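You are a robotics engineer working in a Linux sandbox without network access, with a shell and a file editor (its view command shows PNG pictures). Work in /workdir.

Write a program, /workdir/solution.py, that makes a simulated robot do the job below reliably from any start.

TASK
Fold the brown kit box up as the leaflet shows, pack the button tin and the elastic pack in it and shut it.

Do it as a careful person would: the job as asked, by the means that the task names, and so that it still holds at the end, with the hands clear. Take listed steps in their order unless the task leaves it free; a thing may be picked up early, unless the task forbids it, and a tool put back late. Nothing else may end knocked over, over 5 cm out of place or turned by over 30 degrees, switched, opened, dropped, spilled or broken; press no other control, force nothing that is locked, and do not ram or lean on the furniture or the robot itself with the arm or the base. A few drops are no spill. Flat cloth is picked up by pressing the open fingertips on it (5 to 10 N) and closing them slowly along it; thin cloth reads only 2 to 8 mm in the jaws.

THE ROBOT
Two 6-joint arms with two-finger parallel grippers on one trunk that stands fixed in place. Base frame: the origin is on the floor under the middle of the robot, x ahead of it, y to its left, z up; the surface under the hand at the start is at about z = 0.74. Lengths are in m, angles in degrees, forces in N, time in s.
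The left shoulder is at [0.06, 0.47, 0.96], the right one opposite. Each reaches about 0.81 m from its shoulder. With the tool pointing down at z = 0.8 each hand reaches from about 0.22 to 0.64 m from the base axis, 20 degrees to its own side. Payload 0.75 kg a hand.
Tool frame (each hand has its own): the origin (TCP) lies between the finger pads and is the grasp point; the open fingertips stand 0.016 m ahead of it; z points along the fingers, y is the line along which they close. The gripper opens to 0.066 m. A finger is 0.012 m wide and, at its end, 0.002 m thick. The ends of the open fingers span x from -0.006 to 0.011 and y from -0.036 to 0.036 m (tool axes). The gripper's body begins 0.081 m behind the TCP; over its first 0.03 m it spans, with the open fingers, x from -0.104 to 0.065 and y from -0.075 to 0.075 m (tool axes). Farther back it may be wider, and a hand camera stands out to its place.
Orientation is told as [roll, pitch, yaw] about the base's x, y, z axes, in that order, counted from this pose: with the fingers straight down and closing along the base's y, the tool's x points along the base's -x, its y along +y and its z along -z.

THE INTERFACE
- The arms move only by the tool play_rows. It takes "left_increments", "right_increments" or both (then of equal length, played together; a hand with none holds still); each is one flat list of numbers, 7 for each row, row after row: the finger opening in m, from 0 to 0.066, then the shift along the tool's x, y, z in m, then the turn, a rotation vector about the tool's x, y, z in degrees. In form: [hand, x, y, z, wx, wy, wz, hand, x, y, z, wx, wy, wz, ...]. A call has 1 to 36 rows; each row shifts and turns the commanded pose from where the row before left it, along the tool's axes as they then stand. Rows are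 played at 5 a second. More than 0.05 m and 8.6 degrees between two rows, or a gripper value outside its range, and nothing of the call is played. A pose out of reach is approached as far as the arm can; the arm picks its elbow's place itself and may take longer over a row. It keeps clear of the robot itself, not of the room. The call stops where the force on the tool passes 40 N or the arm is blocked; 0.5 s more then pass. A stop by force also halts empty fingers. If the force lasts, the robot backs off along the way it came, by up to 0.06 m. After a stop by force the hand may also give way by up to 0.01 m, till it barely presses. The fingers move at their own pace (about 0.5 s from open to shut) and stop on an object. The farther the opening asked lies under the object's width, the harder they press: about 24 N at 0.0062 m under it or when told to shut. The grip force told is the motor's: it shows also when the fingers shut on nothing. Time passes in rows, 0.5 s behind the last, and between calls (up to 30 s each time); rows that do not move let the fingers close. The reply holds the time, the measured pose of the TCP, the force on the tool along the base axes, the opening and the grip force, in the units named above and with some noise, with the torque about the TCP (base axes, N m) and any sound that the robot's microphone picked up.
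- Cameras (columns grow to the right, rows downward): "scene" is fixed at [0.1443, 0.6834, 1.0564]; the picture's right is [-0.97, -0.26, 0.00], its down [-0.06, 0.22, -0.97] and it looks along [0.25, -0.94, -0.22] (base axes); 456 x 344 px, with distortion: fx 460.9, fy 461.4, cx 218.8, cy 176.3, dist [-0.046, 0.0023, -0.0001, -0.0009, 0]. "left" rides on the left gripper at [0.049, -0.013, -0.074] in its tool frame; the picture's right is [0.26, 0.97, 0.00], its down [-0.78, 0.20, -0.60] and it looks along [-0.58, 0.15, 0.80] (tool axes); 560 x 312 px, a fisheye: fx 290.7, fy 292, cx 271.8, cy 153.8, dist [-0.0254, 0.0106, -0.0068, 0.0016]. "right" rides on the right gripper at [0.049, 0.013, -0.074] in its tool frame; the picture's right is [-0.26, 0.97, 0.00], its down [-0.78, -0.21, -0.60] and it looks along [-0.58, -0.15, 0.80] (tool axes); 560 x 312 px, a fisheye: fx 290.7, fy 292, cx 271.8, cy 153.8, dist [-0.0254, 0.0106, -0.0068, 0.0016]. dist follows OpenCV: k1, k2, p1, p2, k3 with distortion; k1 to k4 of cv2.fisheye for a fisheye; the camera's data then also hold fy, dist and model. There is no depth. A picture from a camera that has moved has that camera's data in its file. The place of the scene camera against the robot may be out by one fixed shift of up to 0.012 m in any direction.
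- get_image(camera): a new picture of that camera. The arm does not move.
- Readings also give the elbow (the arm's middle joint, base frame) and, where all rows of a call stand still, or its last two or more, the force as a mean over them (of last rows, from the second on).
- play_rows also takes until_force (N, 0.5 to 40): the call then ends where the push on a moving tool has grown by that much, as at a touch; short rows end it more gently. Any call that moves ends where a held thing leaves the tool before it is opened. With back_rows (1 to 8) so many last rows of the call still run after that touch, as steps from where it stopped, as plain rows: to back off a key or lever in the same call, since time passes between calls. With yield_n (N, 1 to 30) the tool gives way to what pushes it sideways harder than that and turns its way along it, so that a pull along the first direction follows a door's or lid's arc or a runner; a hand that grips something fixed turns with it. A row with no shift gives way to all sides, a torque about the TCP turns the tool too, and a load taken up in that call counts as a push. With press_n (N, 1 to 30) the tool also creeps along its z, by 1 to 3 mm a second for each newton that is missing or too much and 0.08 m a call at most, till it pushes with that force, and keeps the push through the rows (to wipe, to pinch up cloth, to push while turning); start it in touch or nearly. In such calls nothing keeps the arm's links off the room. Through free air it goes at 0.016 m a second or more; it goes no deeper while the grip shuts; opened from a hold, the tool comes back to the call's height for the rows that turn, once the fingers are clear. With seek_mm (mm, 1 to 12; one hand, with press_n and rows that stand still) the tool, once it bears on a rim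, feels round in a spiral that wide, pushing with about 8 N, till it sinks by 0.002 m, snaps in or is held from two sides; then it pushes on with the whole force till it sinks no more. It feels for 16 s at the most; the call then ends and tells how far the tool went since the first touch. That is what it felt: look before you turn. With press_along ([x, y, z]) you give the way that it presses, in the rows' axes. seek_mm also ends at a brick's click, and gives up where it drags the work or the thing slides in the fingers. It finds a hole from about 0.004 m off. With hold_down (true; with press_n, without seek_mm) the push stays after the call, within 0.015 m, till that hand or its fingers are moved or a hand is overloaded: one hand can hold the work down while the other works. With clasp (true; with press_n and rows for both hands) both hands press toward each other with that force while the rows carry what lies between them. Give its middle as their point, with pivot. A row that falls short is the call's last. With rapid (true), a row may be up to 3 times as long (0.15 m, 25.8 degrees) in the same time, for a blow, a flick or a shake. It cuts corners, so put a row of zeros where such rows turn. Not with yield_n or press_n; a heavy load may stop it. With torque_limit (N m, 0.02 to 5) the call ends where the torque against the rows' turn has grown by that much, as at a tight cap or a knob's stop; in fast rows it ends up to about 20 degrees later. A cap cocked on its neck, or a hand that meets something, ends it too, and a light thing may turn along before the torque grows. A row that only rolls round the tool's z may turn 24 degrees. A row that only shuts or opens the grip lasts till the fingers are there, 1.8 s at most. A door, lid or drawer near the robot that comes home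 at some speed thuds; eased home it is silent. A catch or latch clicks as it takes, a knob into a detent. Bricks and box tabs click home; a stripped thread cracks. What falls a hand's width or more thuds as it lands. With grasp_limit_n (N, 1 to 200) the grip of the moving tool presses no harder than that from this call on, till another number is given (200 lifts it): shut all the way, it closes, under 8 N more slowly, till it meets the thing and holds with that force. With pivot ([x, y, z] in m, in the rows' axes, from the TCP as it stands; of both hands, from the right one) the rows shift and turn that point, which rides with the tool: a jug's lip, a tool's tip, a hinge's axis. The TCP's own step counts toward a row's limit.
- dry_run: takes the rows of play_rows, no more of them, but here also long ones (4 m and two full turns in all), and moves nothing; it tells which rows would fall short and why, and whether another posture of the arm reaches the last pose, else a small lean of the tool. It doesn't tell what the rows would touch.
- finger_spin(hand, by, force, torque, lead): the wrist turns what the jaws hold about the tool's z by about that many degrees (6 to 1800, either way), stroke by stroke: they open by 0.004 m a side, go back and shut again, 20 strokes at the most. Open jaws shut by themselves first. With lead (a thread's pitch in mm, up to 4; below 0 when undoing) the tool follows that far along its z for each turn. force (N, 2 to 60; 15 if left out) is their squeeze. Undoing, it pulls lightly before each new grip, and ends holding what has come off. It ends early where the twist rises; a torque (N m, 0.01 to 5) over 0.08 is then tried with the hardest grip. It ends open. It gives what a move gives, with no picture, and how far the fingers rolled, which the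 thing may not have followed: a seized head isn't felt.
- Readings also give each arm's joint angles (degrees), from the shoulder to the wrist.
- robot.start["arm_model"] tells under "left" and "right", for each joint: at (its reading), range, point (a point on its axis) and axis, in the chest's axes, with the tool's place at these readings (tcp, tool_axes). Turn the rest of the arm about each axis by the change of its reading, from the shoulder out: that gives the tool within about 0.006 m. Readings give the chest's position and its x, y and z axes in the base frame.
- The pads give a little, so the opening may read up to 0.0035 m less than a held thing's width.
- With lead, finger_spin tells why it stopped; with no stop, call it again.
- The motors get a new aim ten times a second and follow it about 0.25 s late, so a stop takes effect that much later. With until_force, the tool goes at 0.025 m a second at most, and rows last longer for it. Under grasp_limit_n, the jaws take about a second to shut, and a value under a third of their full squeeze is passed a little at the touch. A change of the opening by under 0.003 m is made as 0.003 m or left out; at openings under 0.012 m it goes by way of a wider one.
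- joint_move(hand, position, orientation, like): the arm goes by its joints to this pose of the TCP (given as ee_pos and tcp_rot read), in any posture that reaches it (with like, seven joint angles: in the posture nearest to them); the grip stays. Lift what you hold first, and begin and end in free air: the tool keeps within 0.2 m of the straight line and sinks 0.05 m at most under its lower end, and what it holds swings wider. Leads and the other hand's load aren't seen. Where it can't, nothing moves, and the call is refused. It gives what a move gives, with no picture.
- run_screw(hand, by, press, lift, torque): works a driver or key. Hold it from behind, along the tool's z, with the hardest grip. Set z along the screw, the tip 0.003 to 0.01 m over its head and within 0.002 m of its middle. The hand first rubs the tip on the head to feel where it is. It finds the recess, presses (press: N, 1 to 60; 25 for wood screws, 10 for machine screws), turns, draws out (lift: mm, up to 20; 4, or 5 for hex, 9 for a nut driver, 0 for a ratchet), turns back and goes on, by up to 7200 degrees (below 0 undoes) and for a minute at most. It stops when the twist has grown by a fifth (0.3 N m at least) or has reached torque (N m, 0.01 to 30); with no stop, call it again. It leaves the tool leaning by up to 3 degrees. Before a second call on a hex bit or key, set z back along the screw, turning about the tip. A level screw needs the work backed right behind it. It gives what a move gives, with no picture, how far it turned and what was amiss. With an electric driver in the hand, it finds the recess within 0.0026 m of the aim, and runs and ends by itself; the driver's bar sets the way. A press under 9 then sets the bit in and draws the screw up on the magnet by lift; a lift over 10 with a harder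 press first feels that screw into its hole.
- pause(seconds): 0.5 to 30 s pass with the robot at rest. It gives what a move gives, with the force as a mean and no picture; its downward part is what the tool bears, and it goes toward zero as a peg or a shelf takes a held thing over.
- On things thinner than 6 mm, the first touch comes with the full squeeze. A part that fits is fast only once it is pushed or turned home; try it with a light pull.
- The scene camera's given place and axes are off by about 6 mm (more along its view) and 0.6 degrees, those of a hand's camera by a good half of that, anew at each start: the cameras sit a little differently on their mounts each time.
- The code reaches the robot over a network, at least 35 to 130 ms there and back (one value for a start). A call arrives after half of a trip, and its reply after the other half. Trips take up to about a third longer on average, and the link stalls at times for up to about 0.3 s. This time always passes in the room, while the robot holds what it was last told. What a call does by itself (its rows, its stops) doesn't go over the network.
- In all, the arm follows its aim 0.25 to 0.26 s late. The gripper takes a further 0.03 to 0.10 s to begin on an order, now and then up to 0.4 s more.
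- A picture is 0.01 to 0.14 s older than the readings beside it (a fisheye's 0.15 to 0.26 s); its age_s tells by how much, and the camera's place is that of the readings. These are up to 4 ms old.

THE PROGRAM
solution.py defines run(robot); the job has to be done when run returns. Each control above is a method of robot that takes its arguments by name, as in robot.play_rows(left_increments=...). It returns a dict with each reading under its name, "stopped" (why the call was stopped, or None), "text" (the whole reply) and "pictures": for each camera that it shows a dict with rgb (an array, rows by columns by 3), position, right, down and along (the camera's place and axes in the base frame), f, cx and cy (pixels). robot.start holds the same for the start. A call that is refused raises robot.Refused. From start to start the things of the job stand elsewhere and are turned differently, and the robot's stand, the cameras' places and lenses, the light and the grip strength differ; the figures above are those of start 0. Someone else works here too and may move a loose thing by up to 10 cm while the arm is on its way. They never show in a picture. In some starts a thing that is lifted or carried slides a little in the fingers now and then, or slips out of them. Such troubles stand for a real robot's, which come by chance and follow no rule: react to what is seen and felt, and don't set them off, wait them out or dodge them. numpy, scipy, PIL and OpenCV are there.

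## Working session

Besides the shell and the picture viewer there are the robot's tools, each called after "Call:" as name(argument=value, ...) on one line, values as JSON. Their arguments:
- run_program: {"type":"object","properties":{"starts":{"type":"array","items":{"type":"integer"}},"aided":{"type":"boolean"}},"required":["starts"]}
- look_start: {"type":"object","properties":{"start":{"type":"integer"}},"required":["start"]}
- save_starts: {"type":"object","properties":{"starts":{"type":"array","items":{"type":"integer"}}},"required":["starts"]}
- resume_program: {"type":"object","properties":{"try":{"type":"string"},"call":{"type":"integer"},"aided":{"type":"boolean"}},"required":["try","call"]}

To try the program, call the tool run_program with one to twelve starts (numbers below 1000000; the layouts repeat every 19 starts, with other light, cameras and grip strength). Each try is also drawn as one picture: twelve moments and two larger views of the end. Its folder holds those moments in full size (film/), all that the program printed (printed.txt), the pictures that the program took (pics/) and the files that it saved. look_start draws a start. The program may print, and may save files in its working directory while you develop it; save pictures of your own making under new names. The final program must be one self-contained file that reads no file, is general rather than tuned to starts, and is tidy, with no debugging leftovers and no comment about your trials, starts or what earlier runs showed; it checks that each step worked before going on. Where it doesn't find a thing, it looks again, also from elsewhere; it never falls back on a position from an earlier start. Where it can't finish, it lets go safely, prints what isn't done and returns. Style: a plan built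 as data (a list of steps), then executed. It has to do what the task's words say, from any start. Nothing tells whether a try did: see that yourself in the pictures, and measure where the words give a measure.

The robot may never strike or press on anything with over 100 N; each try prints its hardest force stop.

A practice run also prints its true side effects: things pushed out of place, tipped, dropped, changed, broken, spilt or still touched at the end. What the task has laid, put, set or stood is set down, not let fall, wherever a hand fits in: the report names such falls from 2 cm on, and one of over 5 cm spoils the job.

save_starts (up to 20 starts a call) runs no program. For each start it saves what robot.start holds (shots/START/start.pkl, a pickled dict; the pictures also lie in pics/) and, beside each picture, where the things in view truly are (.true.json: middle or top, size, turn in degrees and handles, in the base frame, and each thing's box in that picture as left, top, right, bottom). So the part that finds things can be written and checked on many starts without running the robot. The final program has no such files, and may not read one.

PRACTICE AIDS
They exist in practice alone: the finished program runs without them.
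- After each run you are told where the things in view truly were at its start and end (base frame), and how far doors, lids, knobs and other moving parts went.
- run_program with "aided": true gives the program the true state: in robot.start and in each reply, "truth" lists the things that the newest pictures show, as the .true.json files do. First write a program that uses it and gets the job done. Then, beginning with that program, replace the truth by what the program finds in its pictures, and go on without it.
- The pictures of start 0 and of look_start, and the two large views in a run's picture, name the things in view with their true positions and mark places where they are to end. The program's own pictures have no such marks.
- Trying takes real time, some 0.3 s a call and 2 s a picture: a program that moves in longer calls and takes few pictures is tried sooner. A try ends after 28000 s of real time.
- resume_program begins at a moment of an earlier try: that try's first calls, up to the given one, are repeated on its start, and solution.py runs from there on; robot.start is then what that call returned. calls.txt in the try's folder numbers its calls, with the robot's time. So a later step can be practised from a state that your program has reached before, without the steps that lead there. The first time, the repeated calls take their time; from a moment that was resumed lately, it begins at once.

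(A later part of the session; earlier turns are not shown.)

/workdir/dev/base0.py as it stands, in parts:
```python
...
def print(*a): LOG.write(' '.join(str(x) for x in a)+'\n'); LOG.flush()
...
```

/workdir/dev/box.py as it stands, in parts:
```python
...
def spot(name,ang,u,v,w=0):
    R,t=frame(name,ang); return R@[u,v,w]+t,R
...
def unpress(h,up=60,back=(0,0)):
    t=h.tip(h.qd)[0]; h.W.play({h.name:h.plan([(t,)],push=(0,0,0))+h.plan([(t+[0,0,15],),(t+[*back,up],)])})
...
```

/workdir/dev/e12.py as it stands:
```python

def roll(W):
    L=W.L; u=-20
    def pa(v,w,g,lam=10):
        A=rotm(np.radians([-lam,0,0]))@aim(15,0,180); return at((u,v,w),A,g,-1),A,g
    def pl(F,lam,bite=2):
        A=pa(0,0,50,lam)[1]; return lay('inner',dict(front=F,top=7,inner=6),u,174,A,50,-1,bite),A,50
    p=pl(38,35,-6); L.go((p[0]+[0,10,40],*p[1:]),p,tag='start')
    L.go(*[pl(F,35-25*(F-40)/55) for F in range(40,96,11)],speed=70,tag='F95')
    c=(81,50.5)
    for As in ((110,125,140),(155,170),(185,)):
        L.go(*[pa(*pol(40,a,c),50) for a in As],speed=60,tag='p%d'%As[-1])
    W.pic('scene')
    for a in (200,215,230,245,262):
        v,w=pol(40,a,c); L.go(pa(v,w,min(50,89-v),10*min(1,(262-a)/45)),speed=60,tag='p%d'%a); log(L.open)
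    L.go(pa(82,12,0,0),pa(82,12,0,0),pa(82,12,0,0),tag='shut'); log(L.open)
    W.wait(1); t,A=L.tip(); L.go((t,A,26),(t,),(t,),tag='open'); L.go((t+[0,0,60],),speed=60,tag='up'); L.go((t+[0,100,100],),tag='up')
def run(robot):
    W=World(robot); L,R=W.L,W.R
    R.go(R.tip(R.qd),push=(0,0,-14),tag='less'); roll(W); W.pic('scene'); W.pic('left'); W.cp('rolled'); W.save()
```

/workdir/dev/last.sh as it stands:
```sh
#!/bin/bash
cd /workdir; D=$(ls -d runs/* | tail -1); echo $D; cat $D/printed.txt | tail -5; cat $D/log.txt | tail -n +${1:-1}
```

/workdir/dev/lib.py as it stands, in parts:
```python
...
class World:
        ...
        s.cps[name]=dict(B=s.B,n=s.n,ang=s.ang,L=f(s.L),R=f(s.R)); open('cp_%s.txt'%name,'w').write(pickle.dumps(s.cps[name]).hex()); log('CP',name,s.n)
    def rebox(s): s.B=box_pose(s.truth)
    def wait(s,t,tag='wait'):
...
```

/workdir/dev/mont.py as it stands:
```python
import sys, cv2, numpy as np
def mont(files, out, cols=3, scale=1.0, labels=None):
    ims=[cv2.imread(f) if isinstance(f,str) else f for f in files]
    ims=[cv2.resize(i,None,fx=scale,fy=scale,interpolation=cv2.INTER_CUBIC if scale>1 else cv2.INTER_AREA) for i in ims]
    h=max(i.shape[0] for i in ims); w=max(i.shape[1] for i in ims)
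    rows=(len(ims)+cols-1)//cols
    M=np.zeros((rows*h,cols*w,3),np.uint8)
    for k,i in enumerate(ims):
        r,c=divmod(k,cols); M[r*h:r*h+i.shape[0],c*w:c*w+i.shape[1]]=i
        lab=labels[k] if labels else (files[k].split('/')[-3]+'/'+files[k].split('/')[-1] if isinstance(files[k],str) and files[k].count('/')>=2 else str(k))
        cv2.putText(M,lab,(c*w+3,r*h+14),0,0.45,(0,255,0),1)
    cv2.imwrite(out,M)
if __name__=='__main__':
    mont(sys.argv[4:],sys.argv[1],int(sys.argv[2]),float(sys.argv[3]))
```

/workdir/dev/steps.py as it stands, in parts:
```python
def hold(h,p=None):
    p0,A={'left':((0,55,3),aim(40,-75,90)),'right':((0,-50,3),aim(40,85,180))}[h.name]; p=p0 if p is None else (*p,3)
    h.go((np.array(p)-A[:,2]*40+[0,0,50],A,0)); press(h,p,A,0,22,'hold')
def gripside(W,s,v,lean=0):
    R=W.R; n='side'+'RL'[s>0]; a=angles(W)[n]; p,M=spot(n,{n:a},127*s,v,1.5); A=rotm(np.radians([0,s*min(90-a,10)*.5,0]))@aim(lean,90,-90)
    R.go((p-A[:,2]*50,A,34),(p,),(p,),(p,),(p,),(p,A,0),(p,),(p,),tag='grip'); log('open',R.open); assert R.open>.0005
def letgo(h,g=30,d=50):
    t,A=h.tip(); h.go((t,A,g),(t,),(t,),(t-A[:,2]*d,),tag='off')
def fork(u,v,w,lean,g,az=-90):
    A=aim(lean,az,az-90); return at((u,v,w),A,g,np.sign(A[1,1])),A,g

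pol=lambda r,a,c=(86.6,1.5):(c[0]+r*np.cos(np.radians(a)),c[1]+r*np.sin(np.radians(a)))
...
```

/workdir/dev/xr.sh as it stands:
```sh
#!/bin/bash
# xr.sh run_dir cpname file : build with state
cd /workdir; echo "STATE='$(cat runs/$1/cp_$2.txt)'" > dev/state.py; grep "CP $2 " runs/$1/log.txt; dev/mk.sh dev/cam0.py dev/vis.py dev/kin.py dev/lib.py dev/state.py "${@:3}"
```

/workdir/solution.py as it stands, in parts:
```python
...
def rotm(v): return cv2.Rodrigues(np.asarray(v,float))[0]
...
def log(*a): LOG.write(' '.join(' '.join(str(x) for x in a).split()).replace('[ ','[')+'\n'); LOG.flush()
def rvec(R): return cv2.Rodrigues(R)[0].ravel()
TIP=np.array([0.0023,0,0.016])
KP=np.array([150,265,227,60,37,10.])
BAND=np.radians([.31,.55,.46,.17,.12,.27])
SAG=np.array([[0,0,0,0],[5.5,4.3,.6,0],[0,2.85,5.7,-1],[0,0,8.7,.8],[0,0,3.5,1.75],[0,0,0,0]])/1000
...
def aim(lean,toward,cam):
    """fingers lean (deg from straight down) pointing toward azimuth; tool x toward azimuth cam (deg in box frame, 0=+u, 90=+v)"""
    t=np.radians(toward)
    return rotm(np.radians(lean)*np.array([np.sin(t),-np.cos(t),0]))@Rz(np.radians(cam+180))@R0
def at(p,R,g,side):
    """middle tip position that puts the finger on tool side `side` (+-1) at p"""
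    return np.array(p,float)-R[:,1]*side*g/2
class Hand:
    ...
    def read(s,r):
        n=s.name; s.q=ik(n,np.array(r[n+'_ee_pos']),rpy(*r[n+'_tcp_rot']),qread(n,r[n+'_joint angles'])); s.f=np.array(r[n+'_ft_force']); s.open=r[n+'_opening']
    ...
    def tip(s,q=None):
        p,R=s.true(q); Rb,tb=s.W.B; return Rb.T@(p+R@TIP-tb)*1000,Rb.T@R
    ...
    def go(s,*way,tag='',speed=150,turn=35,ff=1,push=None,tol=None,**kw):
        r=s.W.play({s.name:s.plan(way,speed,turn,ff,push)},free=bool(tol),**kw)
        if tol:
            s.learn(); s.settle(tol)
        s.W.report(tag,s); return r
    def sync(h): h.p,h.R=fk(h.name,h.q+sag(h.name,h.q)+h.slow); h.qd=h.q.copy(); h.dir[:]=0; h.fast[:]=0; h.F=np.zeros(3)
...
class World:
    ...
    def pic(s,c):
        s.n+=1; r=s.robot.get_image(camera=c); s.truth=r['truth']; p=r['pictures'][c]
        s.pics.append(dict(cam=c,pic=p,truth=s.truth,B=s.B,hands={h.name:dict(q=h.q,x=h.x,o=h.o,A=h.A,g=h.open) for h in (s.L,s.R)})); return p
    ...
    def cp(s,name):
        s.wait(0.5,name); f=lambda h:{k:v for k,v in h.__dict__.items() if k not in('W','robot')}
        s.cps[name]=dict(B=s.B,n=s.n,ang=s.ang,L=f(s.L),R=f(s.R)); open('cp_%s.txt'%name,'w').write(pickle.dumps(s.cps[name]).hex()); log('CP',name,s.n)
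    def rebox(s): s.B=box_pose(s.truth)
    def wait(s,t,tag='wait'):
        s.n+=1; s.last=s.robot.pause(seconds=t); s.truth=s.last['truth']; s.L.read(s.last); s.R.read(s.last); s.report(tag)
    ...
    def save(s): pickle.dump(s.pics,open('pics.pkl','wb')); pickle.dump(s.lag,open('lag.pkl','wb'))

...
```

Call:
resume_program(try="033_start6", call=180, aided=true)

```text
start 6: the program ran to its end; ended at 265 s after 4 calls; force stops 1, the hardest at 42 N; side effects: kit box is still touched; picture: runs/034_start6/film.png
truly, at the start (base frame, m): brown kit box middle [0.377, -0.12, 0.741], turned 161.0 degrees; button tin middle [0.428, 0.218, 0.755], turned 29.0 degrees; brown kit box inside top [0.377, -0.122, 0.743], turned 161.0 degrees; elastic pack middle [0.393, 0.294, 0.755], turned 20.0 degrees; notions tray middle [0.411, 0.256, 0.746], turned 25.0 degrees; brown kit box right side middle [0.262, -0.082, 0.741], turned to 0.0 degrees (shut 90.0, open 0.0); brown kit box front wall middle [0.412, -0.015, 0.741], turned to -0.0 degrees (shut 90.0, open 0.0); brown kit box right front ear middle [0.298, 0.025, 0.741], turned to -0.0 degrees (shut 90.0, open 0.0); brown kit box wall top middle [0.421, 0.011, 0.741], turned to -0.0 degrees (shut 90.0, open 0.0); brown kit box back wall middle [0.342, -0.226, 0.741], turned to -0.0 degrees (shut 90.0, open 0.0); brown kit box inner wall middle [0.43, 0.037, 0.741], turned to -0.0 degrees (shut 90.0, open 0.0); brown kit box right back ear middle [0.227, -0.187, 0.741], turned to 0.0 degrees (shut 90.0, open 0.0); brown kit box left side middle [0.492, -0.159, 0.741], turned to 0.0 degrees (shut 90.0, open 0.0); brown kit box left front ear middle [0.528, -0.052, 0.741], turned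 to -0.0 degrees (shut 90.0, open 0.0); brown kit box left back ear middle [0.457, -0.264, 0.741], turned to 0.0 degrees (shut 90.0, open 0.0); brown kit box lid middle [0.308, -0.326, 0.741], turned to -0.0 degrees (shut 90.0, open 0.0)
truly, at the end (base frame, m): brown kit box middle [0.337, -0.127, 0.741], turned -180.0 degrees; button tin middle [0.428, 0.218, 0.755], turned 29.0 degrees; brown kit box inside top [0.337, -0.129, 0.743], turned -180.0 degrees; elastic pack middle [0.393, 0.294, 0.755], turned 20.0 degrees; brown kit box inner wall middle [0.337, 0.014, 0.8], turned to 1.3 degrees (shut 90.0, open 0.0); brown kit box back wall middle [0.338, -0.238, 0.741], turned to 0.2 degrees (shut 90.0, open 0.0); brown kit box wall top middle [0.337, -0.004, 0.78], turned to 1.3 degrees (shut 90.0, open 0.0); brown kit box right back ear middle [0.262, -0.213, 0.771], turned to 84.7 degrees (shut 90.0, open 0.0); brown kit box front wall middle [0.337, -0.023, 0.759], turned to 46.3 degrees (shut 90.0, open 0.0); brown kit box right side middle [0.235, -0.127, 0.766], turned to 77.4 degrees (shut 90.0, open 0.0); brown kit box left back ear middle [0.421, -0.211, 0.776], turned to 87.3 degrees (shut 90.0, open 0.0); brown kit box right front ear middle [0.264, -0.041, 0.772], turned to 84.2 degrees (shut 90.0, open 0.0); brown kit box left side middle [0.445, -0.127, 0.763], turned to 62.5 degrees (shut 90.0, open 0.0); brown kit box left front ear middle [0.419, -0.039, 0.777], turned to 80.6 degrees (shut 90.0, open 0.0); brown kit box lid middle [0.338, -0.344, 0.742], turned to -0.2 degrees (shut 90.0, open 0.0); brown kit box left lid wing middle [0.449, -0.347, 0.742], turned to 0.2 degrees (shut 90.0, open 0.0)
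truly, parts that move: brown kit box right side turns from 90 (shut) to 0 (open) degrees: 0 at the start, 0 to 84.8 on the way, 77.4 at the end; brown kit box front wall turns from 90 (shut) to 0 (open) degrees: -0 at the start, -0 to 89.4 on the way, 46.3 at the end; brown kit box right front ear turns from 90 (shut) to 0 (open) degrees: -0 at the start, -0 to 89.5 on the way, 84.2 at the end; brown kit box wall top turns from 90 (shut) to 0 (open) degrees: -0 at the start, -0 to 7.1 on the way, 1.3 at the end; brown kit box back wall turns from 90 (shut) to 0 (open) degrees: -0 at the start, -0.2 to 1.5 on the way, 0.2 at the end; brown kit box inner wall turns from 90 (shut) to 0 (open) degrees: -0 at the start, -0 to 6.3 on the way, 1.3 at the end; brown kit box right back ear turns from 90 (shut) to 0 (open) degrees: 0 at the start, 0 to 84.9 on the way, 84.7 at the end; brown kit box left side turns from 90 (shut) to 0 (open) degrees: 0 at the start, 0 to 83.2 on the way, 62.5 at the end
```

```bash
cd /workdir && dev/last.sh | sed 's/be[LR]=[0-9]* //g'; D=$(ls -d runs/* | tail -1); python3 dev/mont.py v/a.png 3 0.9 $D/pics/*.png
```

```text
runs/034_start6
less r[-11 -35 2] e[-1 0 0] f[-8 -5 24] m[2 14 4] box 0 0 z0 y0 t0 F=46 I=1 T=1 feL=81 feR=84 sL=62 sR=77
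start l[-22 178 33] e[-2 -5 -4] f[-2 6 5] m[-11 10 -2] box 0 0 z0 y0 t0 F=46 I=1 T=1 feL=81 feR=84 sL=62 sR=77
LIMIT left [-55. 27.1 115.9 -93.8 8.6 31.6] [-20. 174.5 44.2]
[ WARN:0@0.010] global loadsave.cpp:275 findDecoder imread_('runs/034_start6/pics/*.png'): can't open/read file: check file path/integrity
Traceback (most recent call last):
  File "/workdir/dev/mont.py", line 14, in <module>
    mont(sys.argv[4:],sys.argv[1],int(sys.argv[2]),float(sys.argv[3]))
    ~~~~^^^^^^^^^^^^^^^^^^^^^^^^^^^^^^^^^^^^^^^^^^^^^^^^^^^^^^^^^^^^^^
  File "/workdir/dev/mont.py", line 4, in mont
    ims=[cv2.resize(i,None,fx=scale,fy=scale,interpolation=cv2.INTER_CUBIC if scale>1 else cv2.INTER_AREA) for i in ims]
         ~~~~~~~~~~^^^^^^^^^^^^^^^^^^^^^^^^^^^^^^^^^^^^^^^^^^^^^^^^^^^^^^^^^^^^^^^^^^^^^^^^^^^^^^^^^^^^^^^
cv2.error: OpenCV(4.12.0) /io/opencv/modules/imgproc/src/resize.cpp:4208: error: (-215:Assertion failed) !ssize.empty() in function 'resize'
```

```bash
cd /workdir && cat > dev/mock.py <<'EOF'
"""runs solution.py without the robot: reports least wrist pitch and largest reach per tag"""
import os,sys,pickle,numpy as np
src=open('/workdir/solution.py').read(); os.chdir('/tmp')
import re
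src=re.sub(r'assert [^;\n]*','pass',src)
G={}; exec(src,G); W,H=G['World'],G['Hand']; st={}
class Rob:
    start=pickle.load(open('/workdir/shots/6/start.pkl','rb')); start['truth']=[]
em=H.emit
def emit(s,rows,g):
    em(s,rows,g); p,R,ax,pt=G['fk'](s.name,s.qd+s.x[:6],True); d=st.setdefault(s.name,[999,0,9,0,0])
    c=[p+R@np.array([x,y,z]) for x in(-.104,.065) for y in(-.075,.075) for z in(-.081,-.111)]
    d[0]=min(d[0],np.degrees(s.qd[4])); d[1]=max(d[1],np.linalg.norm(pt[3]-pt[0])); d[2]=min(d[2],min(k[2] for k in c)-.74); d[3]+=.2; d[4]=max(d[4],np.degrees(abs(s.qd[5])))
H.emit=emit
def play(s,rows,**k):
    for h in (s.L,s.R): h.q=h.qd.copy(); h.open=h.g
    s.last={'text':''}; return s.last
W.play=play; W.wait=W.pic=W.cp=W.save=W.rebox=lambda *a,**k:None; H.look=H.settle=lambda *a,**k:None
def report(s,tag,*hs):
    if tag: print(tag,' '.join('%s q4>%.0f D<%.3f low%.0f %.0fs q5<%.0f'%(n[0],d[0],d[1],d[2]*1000,d[3],d[4]) for n,d in st.items() if d[0]<20 or d[1]>.57 or d[2]<.025 or d[4]>160 or len(sys.argv)>1),end='; '); st.clear()
W.report=report; G['log']=lambda *a:print(*a) if a[0]=='LIMIT' else None
if 'carry' in G:
    c0=G['carry']
    def carry(W,h,x,y,yaw=0,**k): c0(W,h,x,y,yaw,**k); W.B=G['Rz'](np.radians(yaw)),np.array([x,y,.74])
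    G['carry']=carry
G['run'](Rob()); print('mock ok')
EOF
python3 - <<'EOF'
s=open('/workdir/dev/e12.py').read()
a=s.index("    def pa("); b=s.index("    c=(81")
s=s[:a]+"""    def pa(v,w,g,lam=10):
        A=rotm(np.radians([-lam,0,0]))@aim(15-1.25*max(0,lam-10),0,180); return at((u,v,w),A,g,-1),A,g
    def pl(F,lam,bite=2):
        A=pa(0,0,50,lam)[1]; e=spot('inner',dict(front=F,top=7,inner=6),u,187.5)[0]; n=A[:,1]*-.94+A[:,2]*.34
        return pa(*(e+A[:,2]*12-n*(6-bite))[1:],50,lam)
    p=pl(36,30,-5); L.go((p[0]+[0,15,40],*p[1:]),p,tag='start')
    L.go(*[pl(F,30-20*(F-40)/55) for F in range(40,96,11)],speed=70,tag='F95')
"""+s[b:]
open('/workdir/dev/e12.py','w').write(s)
EOF
dev/xr.sh 033_start6 front dev/box.py dev/steps.py dev/e12.py; python3 dev/mock.py
```

```text
CP front 180
less r q4>31 D<0.315 low24 1s q5<62; start ; F95 ; p140 ; p170 ; p185 ; p200 ; p215 ; p230 ; p245 ; p262 ; shut ; open ; up ; up ; mock ok
```

Call:
resume_program(try="033_start6", call=180, aided=true)

```text
start 6: the program ran to its end; ended at 291 s after 35 calls; force stops 0; side effects: kit box is still touched; picture: runs/035_start6/film.png
truly, at the start (base frame, m): brown kit box middle [0.377, -0.12, 0.741], turned 161.0 degrees; button tin middle [0.428, 0.218, 0.755], turned 29.0 degrees; brown kit box inside top [0.377, -0.122, 0.743], turned 161.0 degrees; elastic pack middle [0.393, 0.294, 0.755], turned 20.0 degrees; notions tray middle [0.411, 0.256, 0.746], turned 25.0 degrees; brown kit box right side middle [0.262, -0.082, 0.741], turned to 0.0 degrees (shut 90.0, open 0.0); brown kit box front wall middle [0.412, -0.015, 0.741], turned to -0.0 degrees (shut 90.0, open 0.0); brown kit box right front ear middle [0.298, 0.025, 0.741], turned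 to -0.0 degrees (shut 90.0, open 0.0); brown kit box wall top middle [0.421, 0.011, 0.741], turned to -0.0 degrees (shut 90.0, open 0.0); brown kit box back wall middle [0.342, -0.226, 0.741], turned to -0.0 degrees (shut 90.0, open 0.0); brown kit box inner wall middle [0.43, 0.037, 0.741], turned to -0.0 degrees (shut 90.0, open 0.0); brown kit box right back ear middle [0.227, -0.187, 0.741], turned to 0.0 degrees (shut 90.0, open 0.0); brown kit box left side middle [0.492, -0.159, 0.741], turned to 0.0 degrees (shut 90.0, open 0.0); brown kit box left front ear middle [0.528, -0.052, 0.741], turned to -0.0 degrees (shut 90.0, open 0.0); brown kit box left back ear middle [0.457, -0.264, 0.741], turned to 0.0 degrees (shut 90.0, open 0.0); brown kit box lid middle [0.308, -0.326, 0.741], turned to -0.0 degrees (shut 90.0, open 0.0)
truly, at the end (base frame, m): brown kit box middle [0.338, -0.127, 0.741], turned -180.0 degrees; button tin middle [0.428, 0.218, 0.755], turned 29.0 degrees; brown kit box inside top [0.338, -0.128, 0.743], turned -180.0 degrees; elastic pack middle [0.393, 0.294, 0.755], turned 20.0 degrees; brown kit box back wall middle [0.338, -0.238, 0.742], turned to 0.0 degrees (shut 90.0, open 0.0); brown kit box right back ear middle [0.255, -0.213, 0.776], turned to 84.7 degrees (shut 90.0, open 0.0); brown kit box right side middle [0.23, -0.127, 0.763], turned to 62.2 degrees (shut 90.0, open 0.0); brown kit box left back ear middle [0.428, -0.211, 0.778], turned to 87.3 degrees (shut 90.0, open 0.0); brown kit box inner wall middle [0.338, -0.042, 0.809], turned to 1.6 degrees (shut 90.0, open 0.0); brown kit box wall top middle [0.338, -0.023, 0.789], turned to 65.9 degrees (shut 90.0, open 0.0); brown kit box left side middle [0.45,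 -0.126, 0.761], turned to 52.1 degrees (shut 90.0, open 0.0); brown kit box front wall middle [0.338, -0.03, 0.764], turned to 66.6 degrees (shut 90.0, open 0.0); brown kit box right front ear middle [0.255, -0.05, 0.777], turned to 101.9 degrees (shut 90.0, open 0.0); brown kit box left front ear middle [0.427, -0.049, 0.778], turned to 101.5 degrees (shut 90.0, open 0.0); brown kit box lid middle [0.339, -0.344, 0.742], turned to -0.0 degrees (shut 90.0, open 0.0); brown kit box left lid wing middle [0.45, -0.347, 0.742], turned to 0.2 degrees (shut 90.0, open 0.0)
truly, parts that move: brown kit box right side turns from 90 (shut) to 0 (open) degrees: 0 at the start, 0 to 77.4 on the way, 62.2 at the end; brown kit box front wall turns from 90 (shut) to 0 (open) degrees: -0 at the start, -0 to 115.1 on the way, 66.6 at the end; brown kit box right front ear turns from 90 (shut) to 0 (open) degrees: -0 at the start, -0 to 171.3 on the way, 101.9 at the end; brown kit box wall top turns from 90 (shut) to 0 (open) degrees: -0 at the start, -0 to 116.8 on the way, 65.9 at the end; brown kit box back wall turns from 90 (shut) to 0 (open) degrees: -0 at the start, -0 to 0.2 on the way, 0 at the end; brown kit box inner wall turns from 90 (shut) to 0 (open) degrees: -0 at the start, -4.2 to 12.9 on the way, 1.6 at the end; brown kit box right back ear turns from 90 (shut) to 0 (open) degrees: 0 at the start, 0 to 84.8 on the way, 84.7 at the end; brown kit box left side turns from 90 (shut) to 0 (open) degrees: 0 at the start, 0 to 63 on the way, 52.1 at the end
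```

```bash
cd /workdir && dev/last.sh | sed 's/be[LR]=[0-9]* //g'; D=$(ls -d runs/* | tail -1); python3 dev/mont.py v/a.png 3 0.9 $D/pics/*.png
```

```text
runs/035_start6
less r[-11 -35 2] e[-1 0 0] f[-6 -5 26] m[-2 29 9] box 0 0 z0 y0 t0 F=46 I=1 T=1 feL=81 feR=84 sL=62 sR=77
start l[-22 184 39] e[-2 -4 -4] f[-5 6 3] m[6 12 -2] box 0 0 z0 y0 t0 F=46 I=1 T=1 feL=81 feR=84 sL=62 sR=77
F95 l[-20 95 81] e[0 0 -4] f[-4 15 1] m[-11 2 -12] box 1 0 z0 y0 t0 F=96 I=7 T=9 feL=103 feR=122 sL=62 sR=76
p140 l[-21 74 70] e[-1 -1 -2] f[-5 16 3] m[-6 2 -11] box 1 0 z0 y0 t0 F=103 I=13 T=24 feL=122 feR=148 sL=60 sR=72
p170 l[-21 62 55] e[-1 -4 2] f[-6 13 4] m[4 14 -9] box 1 0 z0 y0 t0 F=106 I=13 T=44 feL=140 feR=150 sL=63 sR=68
p185 l[-20 59 48] e[0 -6 6] f[-3 8 7] m[-18 6 -5] box 1 0 z0 y0 t0 F=107 I=13 T=53 feL=147 feR=149 sL=63 sR=66
p200 l[-20 56 41] e[0 -10 8] f[1 1 9] m[-13 10 -5] box 1 0 z0 y0 t0 F=108 I=12 T=62 feL=157 feR=157 sL=62 sR=64
0.0458
p215 l[-20 57 34] e[0 -11 10] f[0 -2 9] m[-7 5 -4] box 1 0 z0 y0 t0 F=109 I=11 T=74 feL=158 feR=161 sL=56 sR=62
0.0418
p230 l[-20 59 32] e[0 -13 14] f[-4 8 10] m[-12 7 6] box 1 0 z0 y0 t0 F=112 I=10 T=82 feL=163 feR=163 sL=56 sR=58
0.0351
STOP stopped in row 4 (left hand): the held thing left the tool; the commanded pose is now the measured one
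p245 l[-21 63 27] e[0 0 0] f[-3 8 1] m[-12 -6 5] box 1 1 z0 y0 t0 F=115 I=5 T=107 feL=171 feR=171 sL=52 sR=53
0.0254
p262 l[-19 65 34] e[1 -18 24] f[-2 1 12] m[-46 -3 0] box 1 0 z0 y0 t0 F=115 I=1 T=112 feL=171 feR=171 sL=52 sR=54
0.0147
shut l[-18 66 38] e[2 -16 26] f[3 -10 11] m[-7 14 -2] box 1 0 z0 y0 t0 F=115 I=-4 T=117 feL=171 feR=171 sL=52 sR=54
0.0084
wait box 1 0 z0 y0 t0 F=115 I=-4 T=117 feL=171 feR=171 sL=52 sR=54
open l[-18 63 40] e[1 -3 2] f[4 -11 -2] m[9 13 -4] box 1 0 z0 y0 t0 F=109 I=3 T=84 feL=157 feR=160 sL=52 sR=59
up l[-19 67 93] e[-1 1 -5] f[0 1 -4] m[-11 -6 5] box 1 0 z0 y0 t0 F=67 I=2 T=66 feL=102 feR=102 sL=52 sR=62
up l[-18 168 134] e[1 2 -4] f[4 -12 -2] m[5 9 17] box 1 0 z0 y0 t0 F=67 I=2 T=66 feL=102 feR=102 sL=52 sR=62
rolled box 1 0 z0 y0 t0 F=67 I=2 T=66 feL=102 feR=102 sL=52 sR=62
CP rolled 215
```

```bash
cd /workdir && cat > dev/e13.py <<'EOF'
def side(lam,sw): return rotm(np.radians([-lam,0,0]))@aim(sw,0,180)
def crease(W):
    L,R=W.L,W.R; u=-40
    gripside(W,-1,45); t,A=R.tip(); R.go((t+[0,0,32],),speed=60,tag='lift')
    def fk_(v,w,g,lam=48): A=side(lam,0); return at((u,v,w),A,g,1),A,g
    L.go(fk_(205,11,30),fk_(165,11,30),speed=80,tag='under')
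    R.go((t+[0,0,8],),speed=60,tag='lower')
    L.go(fk_(164,13,20),fk_(163,14,10),*[fk_(163,14,0)]*3,tag='shut'); log('open',L.open)
    letgo(R); R.go(((-40,-80,90),aim(40,85,180),0))
    Rb,tb=W.B; d=Rb.T@(np.array([.35,-.14,.74])-tb)*1000
    def st(k):
        a=42+k*(98-42); return np.array([u,*pol(24,a-8,(142.5,1.5))])+d*k,side(90-a,18*k)
    L.go(st(0),push=(0,0,-8),tag='press')
    for ks in ((.15,.3),(.45,.6),(.8,1)): L.go(*[st(k) for k in ks],speed=40,turn=25,tag='k%.1f'%ks[-1])
    W.wait(3); log('open',L.open)
    L.go(L.tip(L.qd),push=(0,0,0)); p,A=L.tip(); L.go((p+[0,12,0],A,30),(p+[0,25,4],side(15,10),44),(p+[0,40,60],),tag='off'); W.rebox()
def roll(W):
    L=W.L; u=-20
    def pl(F,T,I,lam,g=50,d=12,bite=2):
        A=side(lam,15-1.0*max(0,lam-10)); e=spot('inner',dict(front=F,top=T,inner=I),u,187.5,0)[0]
        psi=np.radians(max(F+T+I,110-lam)); t=np.array([0,np.cos(psi),np.sin(psi)]); n=np.array([0,t[2],-t[1]])
        p=e-d*t+n*(2*max(0,t[2])-bite)
        if g is None: g=np.clip(89-p[1],0,50)
        return at(p,A,g,-1),A,g
    I0=W.ang['I']
    p=pl(0,2,I0,35,20,bite=-8); L.go((p[0]+[0,15,30],*p[1:]),p,tag='start')
    L.go(*[pl(F,7,I0+12,35-25*F/90,20+F/3) for F in range(0,46,15)],speed=70,tag='F45')
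    L.go(*[pl(F,7,I0+12,35-25*F/90,20+F/3) for F in range(60,91,15)],speed=70,tag='F90')
    for T,I in ((12,70),(25,75),(40,78),(55,80),(70,83),(82,86)):
        L.go(pl(90,T,I,10*min(1,(170-T-I)/45),None,bite=3),speed=60,tag='T%d'%T); log(L.open)
    A=side(0,15); p=(u,83,14); L.go((p,A,0),(p,),(p,),tag='shut'); log(L.open)
    W.wait(1); t,A=L.tip(); L.go((t,A,26),(t,),(t,),tag='open'); L.go((t+[0,0,60],),speed=60,tag='up'); L.go((t+[0,100,100],),tag='up')
def run(robot):
    W=World(robot); L,R=W.L,W.R
    R.sync(); L.go(fork(-50,215,70,45,30)); unpress(R,80); W.rebox(); crease(W); W.pic('scene'); W.rebox()
    hold(R,(-10,-20)); W.rebox(); W.cp('creased')
    roll(W); W.pic('scene'); W.pic('left'); W.cp('rolled'); W.save()
EOF
sed -i 's/press(h,p,A,0,22,/press(h,p,A,0,22 if h.name=="left" else 15,/' dev/steps.py
dev/xr.sh 029_start6 ears dev/box.py dev/steps.py dev/e13.py; sed -i "s/I0=W.ang\['I'\]/I0=max(30,W.ang['I'])/" solution.py dev/e13.py; python3 dev/mock.py
```

```text
CP ears 136
grip ; lift ; under ; lower ; shut ; off ; press ; k0.3 ; k0.6 ; k1.0 ; off ; hold ; start ; F45 ; F90 l q4>51 D<0.590 low138 2s q5<69; LIMIT left [-64.6  67.1  25.2   9.6  75.7 -68.5] [-20.   70.4  57.5]
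```

```bash
cd /workdir && sed -i "s/tag='off'); W.rebox()/tag='off'); W.rebox(.35,-.14)/" dev/e13.py && sed -i 's/def rebox(s): /def rebox(s,*xy): /' dev/lib.py && sed -i 's/^H.emit=emit/H.emit=emit\ndef rebox(s,*xy):\n    if xy: s.B=np.eye(3),np.array([*xy,.74])/; s/W.save=W.rebox=lambda/W.save=lambda/; s/^W.play=play;/W.play=play; W.rebox=rebox;/' dev/mock.py && dev/xr.sh 029_start6 ears dev/box.py dev/steps.py dev/e13.py; python3 dev/mock.py
```

```text
CP ears 136
grip ; lift ; under ; lower ; shut ; off ; press ; k0.3 ; k0.6 ; k1.0 ; off ; hold ; start ; F45 ; F90 ; T12 ; T25 ; T40 ; T55 ; T70 ; T82 l q4>67 D<0.574 low101 1s q5<72; shut l q4>70 D<0.574 low97 1s q5<72; open l q4>70 D<0.574 low97 1s q5<72; up l q4>71 D<0.578 low109 2s q5<72; up ; mock ok
```

Call:
resume_program(try="029_start6", call=136, aided=true)

```text
start 6: the program ran to its end; ended at 274 s after 70 calls; force stops 0; side effects: kit box is still touched; picture: runs/036_start6/film.png
truly, at the start (base frame, m): brown kit box middle [0.377, -0.12, 0.741], turned 161.0 degrees; button tin middle [0.428, 0.218, 0.755], turned 29.0 degrees; brown kit box inside top [0.377, -0.122, 0.743], turned 161.0 degrees; elastic pack middle [0.393, 0.294, 0.755], turned 20.0 degrees; notions tray middle [0.411, 0.256, 0.746], turned 25.0 degrees; brown kit box right side middle [0.262, -0.082, 0.741], turned to 0.0 degrees (shut 90.0, open 0.0); brown kit box front wall middle [0.412, -0.015, 0.741], turned to -0.0 degrees (shut 90.0, open 0.0); brown kit box right front ear middle [0.298, 0.025, 0.741], turned to -0.0 degrees (shut 90.0, open 0.0); brown kit box wall top middle [0.421, 0.011, 0.741], turned to -0.0 degrees (shut 90.0, open 0.0); brown kit box back wall middle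 [0.342, -0.226, 0.741], turned to -0.0 degrees (shut 90.0, open 0.0); brown kit box inner wall middle [0.43, 0.037, 0.741], turned to -0.0 degrees (shut 90.0, open 0.0); brown kit box right back ear middle [0.227, -0.187, 0.741], turned to 0.0 degrees (shut 90.0, open 0.0); brown kit box left side middle [0.492, -0.159, 0.741], turned to 0.0 degrees (shut 90.0, open 0.0); brown kit box left front ear middle [0.528, -0.052, 0.741], turned to -0.0 degrees (shut 90.0, open 0.0); brown kit box left back ear middle [0.457, -0.264, 0.741], turned to 0.0 degrees (shut 90.0, open 0.0); brown kit box lid middle [0.308, -0.326, 0.741], turned to -0.0 degrees (shut 90.0, open 0.0)
truly, at the end (base frame, m): brown kit box middle [0.35, -0.148, 0.741], turned -177.0 degrees; button tin middle [0.428, 0.218, 0.755], turned 29.0 degrees; brown kit box inside top [0.35, -0.149, 0.743], turned -177.0 degrees; elastic pack middle [0.393, 0.294, 0.755], turned 20.0 degrees; brown kit box back wall middle [0.355, -0.259, 0.741], turned to 0.2 degrees (shut 90.0, open 0.0); brown kit box right back ear middle [0.279, -0.237, 0.771], turned to 84.7 degrees (shut 90.0, open 0.0); brown kit box right side middle [0.248, -0.152, 0.766], turned to 77.9 degrees (shut 90.0, open 0.0); brown kit box left back ear middle [0.441, -0.228, 0.777], turned to 87.2 degrees (shut 90.0, open 0.0); brown kit box inner wall middle [0.342, 0.01, 0.76], turned to 47.7 degrees (shut 90.0, open 0.0); brown kit box left side middle [0.46, -0.142, 0.762], turned to 56.9 degrees (shut 90.0, open 0.0); brown kit box right front ear middle [0.273, -0.065, 0.772], turned to 83.2 degrees (shut 90.0, open 0.0); brown kit box front wall middle [0.345, -0.036, 0.742], turned to 0.0 degrees (shut 90.0, open 0.0); brown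 kit box wall top middle [0.343, -0.009, 0.742], turned to 2.0 degrees (shut 90.0, open 0.0); brown kit box left front ear middle [0.431, -0.055, 0.778], turned to 80.1 degrees (shut 90.0, open 0.0); brown kit box lid middle [0.36, -0.365, 0.742], turned to -0.2 degrees (shut 90.0, open 0.0); brown kit box left lid wing middle [0.471, -0.363, 0.742], turned to 0.5 degrees (shut 90.0, open 0.0)
truly, parts that move: brown kit box right side turns from 90 (shut) to 0 (open) degrees: 0 at the start, 0 to 83.6 on the way, 77.9 at the end; brown kit box front wall turns from 90 (shut) to 0 (open) degrees: -0 at the start, -0.1 to 8.3 on the way, 0 at the end; brown kit box right front ear turns from 90 (shut) to 0 (open) degrees: -0 at the start, -0 to 84.4 on the way, 83.2 at the end; brown kit box wall top turns from 90 (shut) to 0 (open) degrees: -0 at the start, -0 to 14.9 on the way, 2 at the end; brown kit box back wall turns from 90 (shut) to 0 (open) degrees: -0 at the start, -0.2 to 0.5 on the way, 0.2 at the end; brown kit box inner wall turns from 90 (shut) to 0 (open) degrees: -0 at the start, -0 to 85.6 on the way, 47.7 at the end; brown kit box right back ear turns from 90 (shut) to 0 (open) degrees: 0 at the start, 0 to 84.9 on the way, 84.7 at the end; brown kit box left side turns from 90 (shut) to 0 (open) degrees: 0 at the start, 0 to 56.9 on the way, 56.9 at the end
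```

```bash
cd /workdir && dev/last.sh | sed 's/be[LR]=[0-9]* //g; s/ m\[[-0-9 ]*\]//'; D=$(ls -d runs/* | tail -1); python3 dev/mont.py v/a.png 3 0.9 $D/pics/*.png
```

```text
runs/036_start6
grip r[-104 42 30] e[3 -3 0] f[2 2 6] box -3 -1 z0 y0 t0 feL=80 feR=84 sL=57 sR=84
open 0.0019
lift r[-106 40 59] e[-1 -2 -4] f[-2 -1 -6] box -7 -4 z17 y0 t7 feL=80 feR=84 sL=57 sR=78
under l[-41 159 19] e[-1 4 -3] f[-5 8 5] box -6 -6 z17 y-1 t8 F=2 I=1 T=1 feL=80 feR=84 sL=57 sR=78
lower r[-104 40 37] e[0 -2 -1] f[0 1 3] box -4 -4 z5 y0 t2 F=8 I=3 T=4 feL=80 feR=84 sL=57 sR=84
shut l[-46 158 19] e[-6 -5 5] f[1 -6 4] box -5 -2 z3 y0 t2 F=3 I=20 T=15 feL=80 feR=84 sL=57 sR=84
open 0.0023
off r[-111 38 84] e[-2 -2 -2] f[0 -1 -5] box -6 0 z0 y-1 t0 F=4 I=20 T=14 feL=80 feR=84 sL=57 sR=78
press l[-43 162 15] e[-3 0 0] f[-2 2 5] box -4 2 z1 y0 t0 F=2 I=24 T=14 feL=80 feR=84 sL=57 sR=78
k0.3 l[-54 171 18] e[-3 1 -2] f[0 0 2] box -1 20 z2 y5 t1 I=42 T=14 feL=80 feR=84 sL=57 sR=78
k0.6 l[-63 180 21] e[-2 3 -3] f[0 4 8] box -14 33 z2 y4 t1 I=60 T=14 feL=80 feR=84 sR=78
k1.0 l[-76 186 22] e[-1 2 -4] f[-2 9 6] box -36 48 z1 y1 t0 I=84 T=12 feL=80 feR=84 sR=78
wait box -36 48 z1 y1 t0 I=86 T=11 feL=80 feR=84 sR=78
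open 0.0019
off l[-81 229 78] e[-5 2 -5] f[4 -9 -4] box -35 33 z1 y2 t0 F=1 I=48 T=4 feL=80 feR=84 sL=57 sR=78
hold r[-9 -20 2] e[1 0 0] f[-8 -9 28] box 0 0 z0 y0 t0 F=1 I=48 T=4 feL=80 feR=84 sL=57 sR=78
creased box 0 0 z0 y0 t0 F=1 I=48 T=4 feL=80 feR=84 sL=57 sR=78
CP creased 176
start l[-24 190 13] e[-4 3 -2] f[-5 5 4] box 0 1 z0 y0 t0 F=1 I=48 T=4 feL=80 feR=84 sL=57 sR=78
F45 l[-23 132 64] e[-3 1 -2] f[-6 10 2] box 0 1 z0 y0 t0 I=48 T=2 feL=80 feR=84 sL=57 sR=78
F90 l[-22 82 66] e[-2 2 0] f[-5 15 1] box 0 1 z0 y0 t0 I=48 T=2 feL=80 feR=84 sL=57 sR=78
T12 l[-22 72 58] e[-2 2 1] f[-6 15 1] box 0 1 z0 y0 t0 I=48 T=2 feL=80 feR=84 sL=57 sR=78
0.0363
T25 l[-23 72 45] e[-3 2 -1] f[0 1 3] box 1 1 z0 y0 t0 I=48 T=2 feL=80 feR=84 sL=57 sR=78
0.0363
T40 l[-24 73 36] e[-4 1 0] f[1 -3 3] box 1 1 z0 y0 t0 I=48 T=2 feL=80 feR=84 sL=57 sR=78
0.0363
T55 l[-22 76 29] e[-2 2 1] f[-6 15 3] box 1 1 z0 y0 t0 I=48 T=2 feL=80 feR=84 sL=57 sR=78
0.0304
T70 l[-23 80 23] e[-3 2 1] f[-6 17 1] box 1 1 z0 y0 t0 I=48 T=2 feL=80 feR=84 sL=57 sR=78
0.0225
T82 l[-23 84 20] e[-3 2 1] f[-8 18 2] box 1 1 z0 y0 t0 I=48 T=2 feL=80 feR=84 sL=57 sR=78
0.0145
shut l[-22 84 15] e[-2 1 1] f[-7 18 2] box 1 1 z0 y0 t0 I=48 T=2 feL=80 feR=84 sL=57 sR=78
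0.0
wait box 1 1 z0 y0 t0 I=48 T=2 feL=80 feR=84 sL=57 sR=78
open l[-27 89 9] e[-4 5 -6] f[7 -15 -5] box 1 1 z0 y0 t0 I=48 T=2 feL=80 feR=83 sL=57 sR=78
up l[-26 87 69] e[-4 3 -6] f[0 -1 -6] box 1 1 z0 y0 t0 I=48 T=2 feL=80 feR=83 sL=57 sR=78
up l[-27 186 111] e[-4 2 -4] f[5 -12 -2] box 1 1 z0 y0 t0 I=48 T=2 feL=80 feR=83 sL=57 sR=78
rolled box 1 1 z0 y0 t0 I=48 T=2 feL=80 feR=83 sL=57 sR=78
CP rolled 206
```

```bash
cd /workdir && python3 - <<'EOF'
s=open('/workdir/dev/e13.py').read()
a=s.index("    L.go(*[pl(F,7,I0+12"); b=s.index("        L.go(pl(90,T,I")
s=s[:a]+"""    L.go(pl(0,6,62,35,20),*[pl(F,10,78,35-25*F/90,20+F/3) for F in range(0,31,15)],speed=70,tag='F30')
    L.go(*[pl(F,10,78,35-25*F/90,20+F/3) for F in (45,60)],speed=70,tag='F60')
    L.go(*[pl(F,10,78,35-25*F/90,20+F/3) for F in (75,90)],speed=70,tag='F90')
    for T,I in ((25,80),(40,82),(55,84),(70,86),(82,88)):
"""+s[b:]
s=s[:s.index("    R.sync()")]+"    roll(W); W.pic('scene'); W.pic('left'); W.cp('rolled'); W.save()\n"
open('/workdir/dev/e14.py','w').write(s)
EOF
dev/xr.sh 036_start6 creased dev/box.py dev/steps.py dev/e14.py; python3 dev/mock.py
```

```text
CP creased 176
start ; F30 ; F60 ; F90 ; T25 ; T40 ; T55 ; T70 l q4>67 D<0.577 low101 1s q5<76; T82 l q4>72 D<0.584 low101 1s q5<75; shut l q4>74 D<0.584 low97 1s q5<75; open l q4>74 D<0.584 low97 1s q5<75; up l q4>75 D<0.588 low109 2s q5<75; up ; mock ok
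```

Call:
resume_program(try="036_start6", call=176, aided=true)

```text
start 6: the program ran to its end; ended at 273 s after 30 calls; force stops 0; side effects: kit box is still touched; picture: runs/037_start6/film.png
truly, at the start (base frame, m): brown kit box middle [0.377, -0.12, 0.741], turned 161.0 degrees; button tin middle [0.428, 0.218, 0.755], turned 29.0 degrees; brown kit box inside top [0.377, -0.122, 0.743], turned 161.0 degrees; elastic pack middle [0.393, 0.294, 0.755], turned 20.0 degrees; notions tray middle [0.411, 0.256, 0.746], turned 25.0 degrees; brown kit box right side middle [0.262, -0.082, 0.741], turned to 0.0 degrees (shut 90.0, open 0.0); brown kit box front wall middle [0.412, -0.015, 0.741], turned to -0.0 degrees (shut 90.0, open 0.0); brown kit box right front ear middle [0.298, 0.025, 0.741], turned to -0.0 degrees (shut 90.0, open 0.0); brown kit box wall top middle [0.421, 0.011, 0.741], turned to -0.0 degrees (shut 90.0, open 0.0); brown kit box back wall middle [0.342, -0.226, 0.741], turned to -0.0 degrees (shut 90.0, open 0.0); brown kit box inner wall middle [0.43, 0.037, 0.741], turned to -0.0 degrees (shut 90.0, open 0.0); brown kit box right back ear middle [0.227, -0.187, 0.741], turned to 0.0 degrees (shut 90.0, open 0.0); brown kit box left side middle [0.492, -0.159, 0.741], turned to 0.0 degrees (shut 90.0, open 0.0); brown kit box left front ear middle [0.528, -0.052, 0.741], turned to -0.0 degrees (shut 90.0, open 0.0); brown kit box left back ear middle [0.457, -0.264, 0.741], turned to 0.0 degrees (shut 90.0, open 0.0); brown kit box lid middle [0.308, -0.326, 0.741], turned to -0.0 degrees (shut 90.0, open 0.0)
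truly, at the end (base frame, m): brown kit box middle [0.35, -0.148, 0.741], turned -177.0 degrees; button tin middle [0.428, 0.218, 0.755], turned 29.0 degrees; brown kit box inside top [0.35, -0.149, 0.743], turned -177.0 degrees; elastic pack middle [0.393, 0.294, 0.755], turned 20.0 degrees; brown kit box back wall middle [0.355, -0.259, 0.741], turned to 0.2 degrees (shut 90.0, open 0.0); brown kit box right back ear middle [0.28, -0.237, 0.771], turned to 84.7 degrees (shut 90.0, open 0.0); brown kit box right side middle [0.249, -0.153, 0.766], turned to 78.2 degrees (shut 90.0, open 0.0); brown kit box left back ear middle [0.441, -0.228, 0.777], turned to 87.2 degrees (shut 90.0, open 0.0); brown kit box inner wall middle [0.343, 0.01, 0.761], turned to 49.0 degrees (shut 90.0, open 0.0); brown kit box left side middle [0.46, -0.142, 0.762], turned to 56.9 degrees (shut 90.0, open 0.0); brown kit box right front ear middle [0.273, -0.064, 0.771], turned to 81.8 degrees (shut 90.0, open 0.0); brown kit box front wall middle [0.345, -0.037, 0.742], turned to 0.2 degrees (shut 90.0, open 0.0); brown kit box wall top middle [0.343, -0.009, 0.742], turned to 1.8 degrees (shut 90.0, open 0.0); brown kit box left front ear middle [0.431, -0.055, 0.778], turned to 80.1 degrees (shut 90.0, open 0.0); brown kit box lid middle [0.36, -0.365, 0.742], turned to -0.2 degrees (shut 90.0, open 0.0); brown kit box left lid wing middle [0.471, -0.363, 0.742], turned to 0.5 degrees (shut 90.0, open 0.0)
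truly, parts that move: brown kit box right side turns from 90 (shut) to 0 (open) degrees: 0 at the start, 0 to 83.6 on the way, 78.2 at the end; brown kit box front wall turns from 90 (shut) to 0 (open) degrees: -0 at the start, -0.1 to 12.6 on the way, 0.2 at the end; brown kit box right front ear turns from 90 (shut) to 0 (open) degrees: -0 at the start, -0 to 84.4 on the way, 81.8 at the end; brown kit box wall top turns from 90 (shut) to 0 (open) degrees: -0 at the start, -0 to 14.9 on the way, 1.8 at the end; brown kit box back wall turns from 90 (shut) to 0 (open) degrees: -0 at the start, -0.2 to 0.5 on the way, 0.2 at the end; brown kit box inner wall turns from 90 (shut) to 0 (open) degrees: -0 at the start, -0 to 85.6 on the way, 49 at the end; brown kit box right back ear turns from 90 (shut) to 0 (open) degrees: 0 at the start, 0 to 84.9 on the way, 84.7 at the end; brown kit box left side turns from 90 (shut) to 0 (open) degrees: 0 at the start, 0 to 56.9 on the way, 56.9 at the end
```

```bash
cd /workdir && dev/last.sh | sed 's/be[LR]=[0-9]* //g; s/ m\[[-0-9 ]*\]//'; D=$(ls -d runs/* | tail -1); python3 dev/mont.py v/a.png 3 0.9 $D/pics/*.png
```

```text
runs/037_start6
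start l[-24 190 13] e[-4 2 -2] f[-6 6 4] box 0 1 z0 y0 t0 F=1 I=48 T=4 feL=80 feR=84 sL=57 sR=78
F30 l[-22 138 48] e[-2 5 -5] f[-1 3 -6] box 0 1 z0 y0 t0 F=4 I=70 T=6 feL=80 feR=84 sL=57 sR=78
F60 l[-21 111 58] e[-1 6 -4] f[-7 15 1] box 0 1 z0 y0 t0 F=13 I=84 T=11 feL=80 feR=84 sL=57 sR=78
F90 l[-22 79 53] e[-2 2 0] f[-5 14 1] box 0 1 z0 y0 t0 I=49 T=2 feL=80 feR=84 sL=57 sR=78
T25 l[-23 72 43] e[-3 2 0] f[-5 15 1] box 1 1 z0 y0 t0 I=49 T=2 feL=80 feR=84 sL=57 sR=78
0.0367
T40 l[-23 73 34] e[-3 1 0] f[2 -2 3] box 1 1 z0 y0 t0 I=49 T=2 feL=80 feR=84 sL=57 sR=78
0.0336
T55 l[-22 77 27] e[-2 2 0] f[-6 16 2] box 1 1 z0 y0 t0 I=49 T=2 feL=80 feR=84 sL=57 sR=78
0.0288
T70 l[-24 80 22] e[-4 2 0] f[-7 17 3] box 1 1 z0 y0 t0 I=49 T=2 feL=80 feR=84 sL=57 sR=78
0.0208
T82 l[-24 84 19] e[-4 1 1] f[-6 16 3] box 1 1 z0 y0 t0 I=49 T=2 feL=80 feR=84 sL=57 sR=78
0.0137
shut l[-23 84 16] e[-3 1 2] f[0 3 4] box 1 1 z0 y0 t0 I=49 T=2 feL=80 feR=84 sL=57 sR=78
0.0
wait box 1 1 z0 y0 t0 I=49 T=2 feL=80 feR=84 sL=57 sR=78
open l[-25 86 14] e[-3 2 -2] f[5 -9 -2] box 1 1 z0 y0 t0 I=49 T=2 feL=80 feR=82 sL=57 sR=78
up l[-26 86 71] e[-4 2 -5] f[2 -7 -5] box 1 1 z0 y0 t0 I=49 T=2 feL=80 feR=82 sL=57 sR=78
up l[-26 186 111] e[-3 2 -4] f[5 -13 -2] box 1 1 z0 y0 t0 I=49 T=2 feL=80 feR=82 sL=57 sR=78
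rolled box 1 1 z0 y0 t0 I=49 T=2 feL=80 feR=82 sL=57 sR=78
CP rolled 206
```

```bash
cd /workdir && python3 - <<'EOF'
s=open('/workdir/dev/e14.py').read()
a=s.index("    L.go(pl(0,6,62"); b=s.index("    for T,I in")
s=s[:a]+"""    def pp(r,a,lam,g): A=side(lam,15-1.0*max(0,lam-10)); return at((u,*pol(r,a)),A,g,-1),A,g
    L.go(pp(76,11,35,20),pp(62,14,35,20),pp(59,22,35,20),speed=50,tag='in')
    L.go(*[pp(56,a,35,20) for a in (30,40,50)],speed=60,tag='a50')
    L.go(*[pp(55,a,35-(a-50)*.35,20+(a-50)*.5) for a in (60,70,80,90)],speed=60,tag='a90')
    L.go(pp(58,100,15,45),pp(60,110,10,45),pp(60,120,10,45),speed=60,tag='a120')
"""+s[b:]
s=s.replace("L.go(pl(90,T,I,10*min(1,(170-T-I)/45),None,bite=3),speed=60,tag='T%d'%T); log(L.open)","L.go(pl(90,T,I,10*min(1,(170-T-I)/45),None,d=14,bite=3),speed=60,tag='T%d'%T); assert W.ang['F']>40")
open('/workdir/dev/e14.py','w').write(s)
EOF
dev/xr.sh 036_start6 creased dev/box.py dev/steps.py dev/e14.py; python3 dev/mock.py
```

```text
CP creased 176
start ; in ; a50 ; a90 ; a120 ; T25 ; T40 ; T55 ; T70 l q4>67 D<0.577 low102 1s q5<76; T82 l q4>72 D<0.584 low103 1s q5<75; shut l q4>74 D<0.584 low97 1s q5<75; open l q4>74 D<0.584 low97 1s q5<75; up l q4>75 D<0.588 low109 2s q5<75; up ; mock ok
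```

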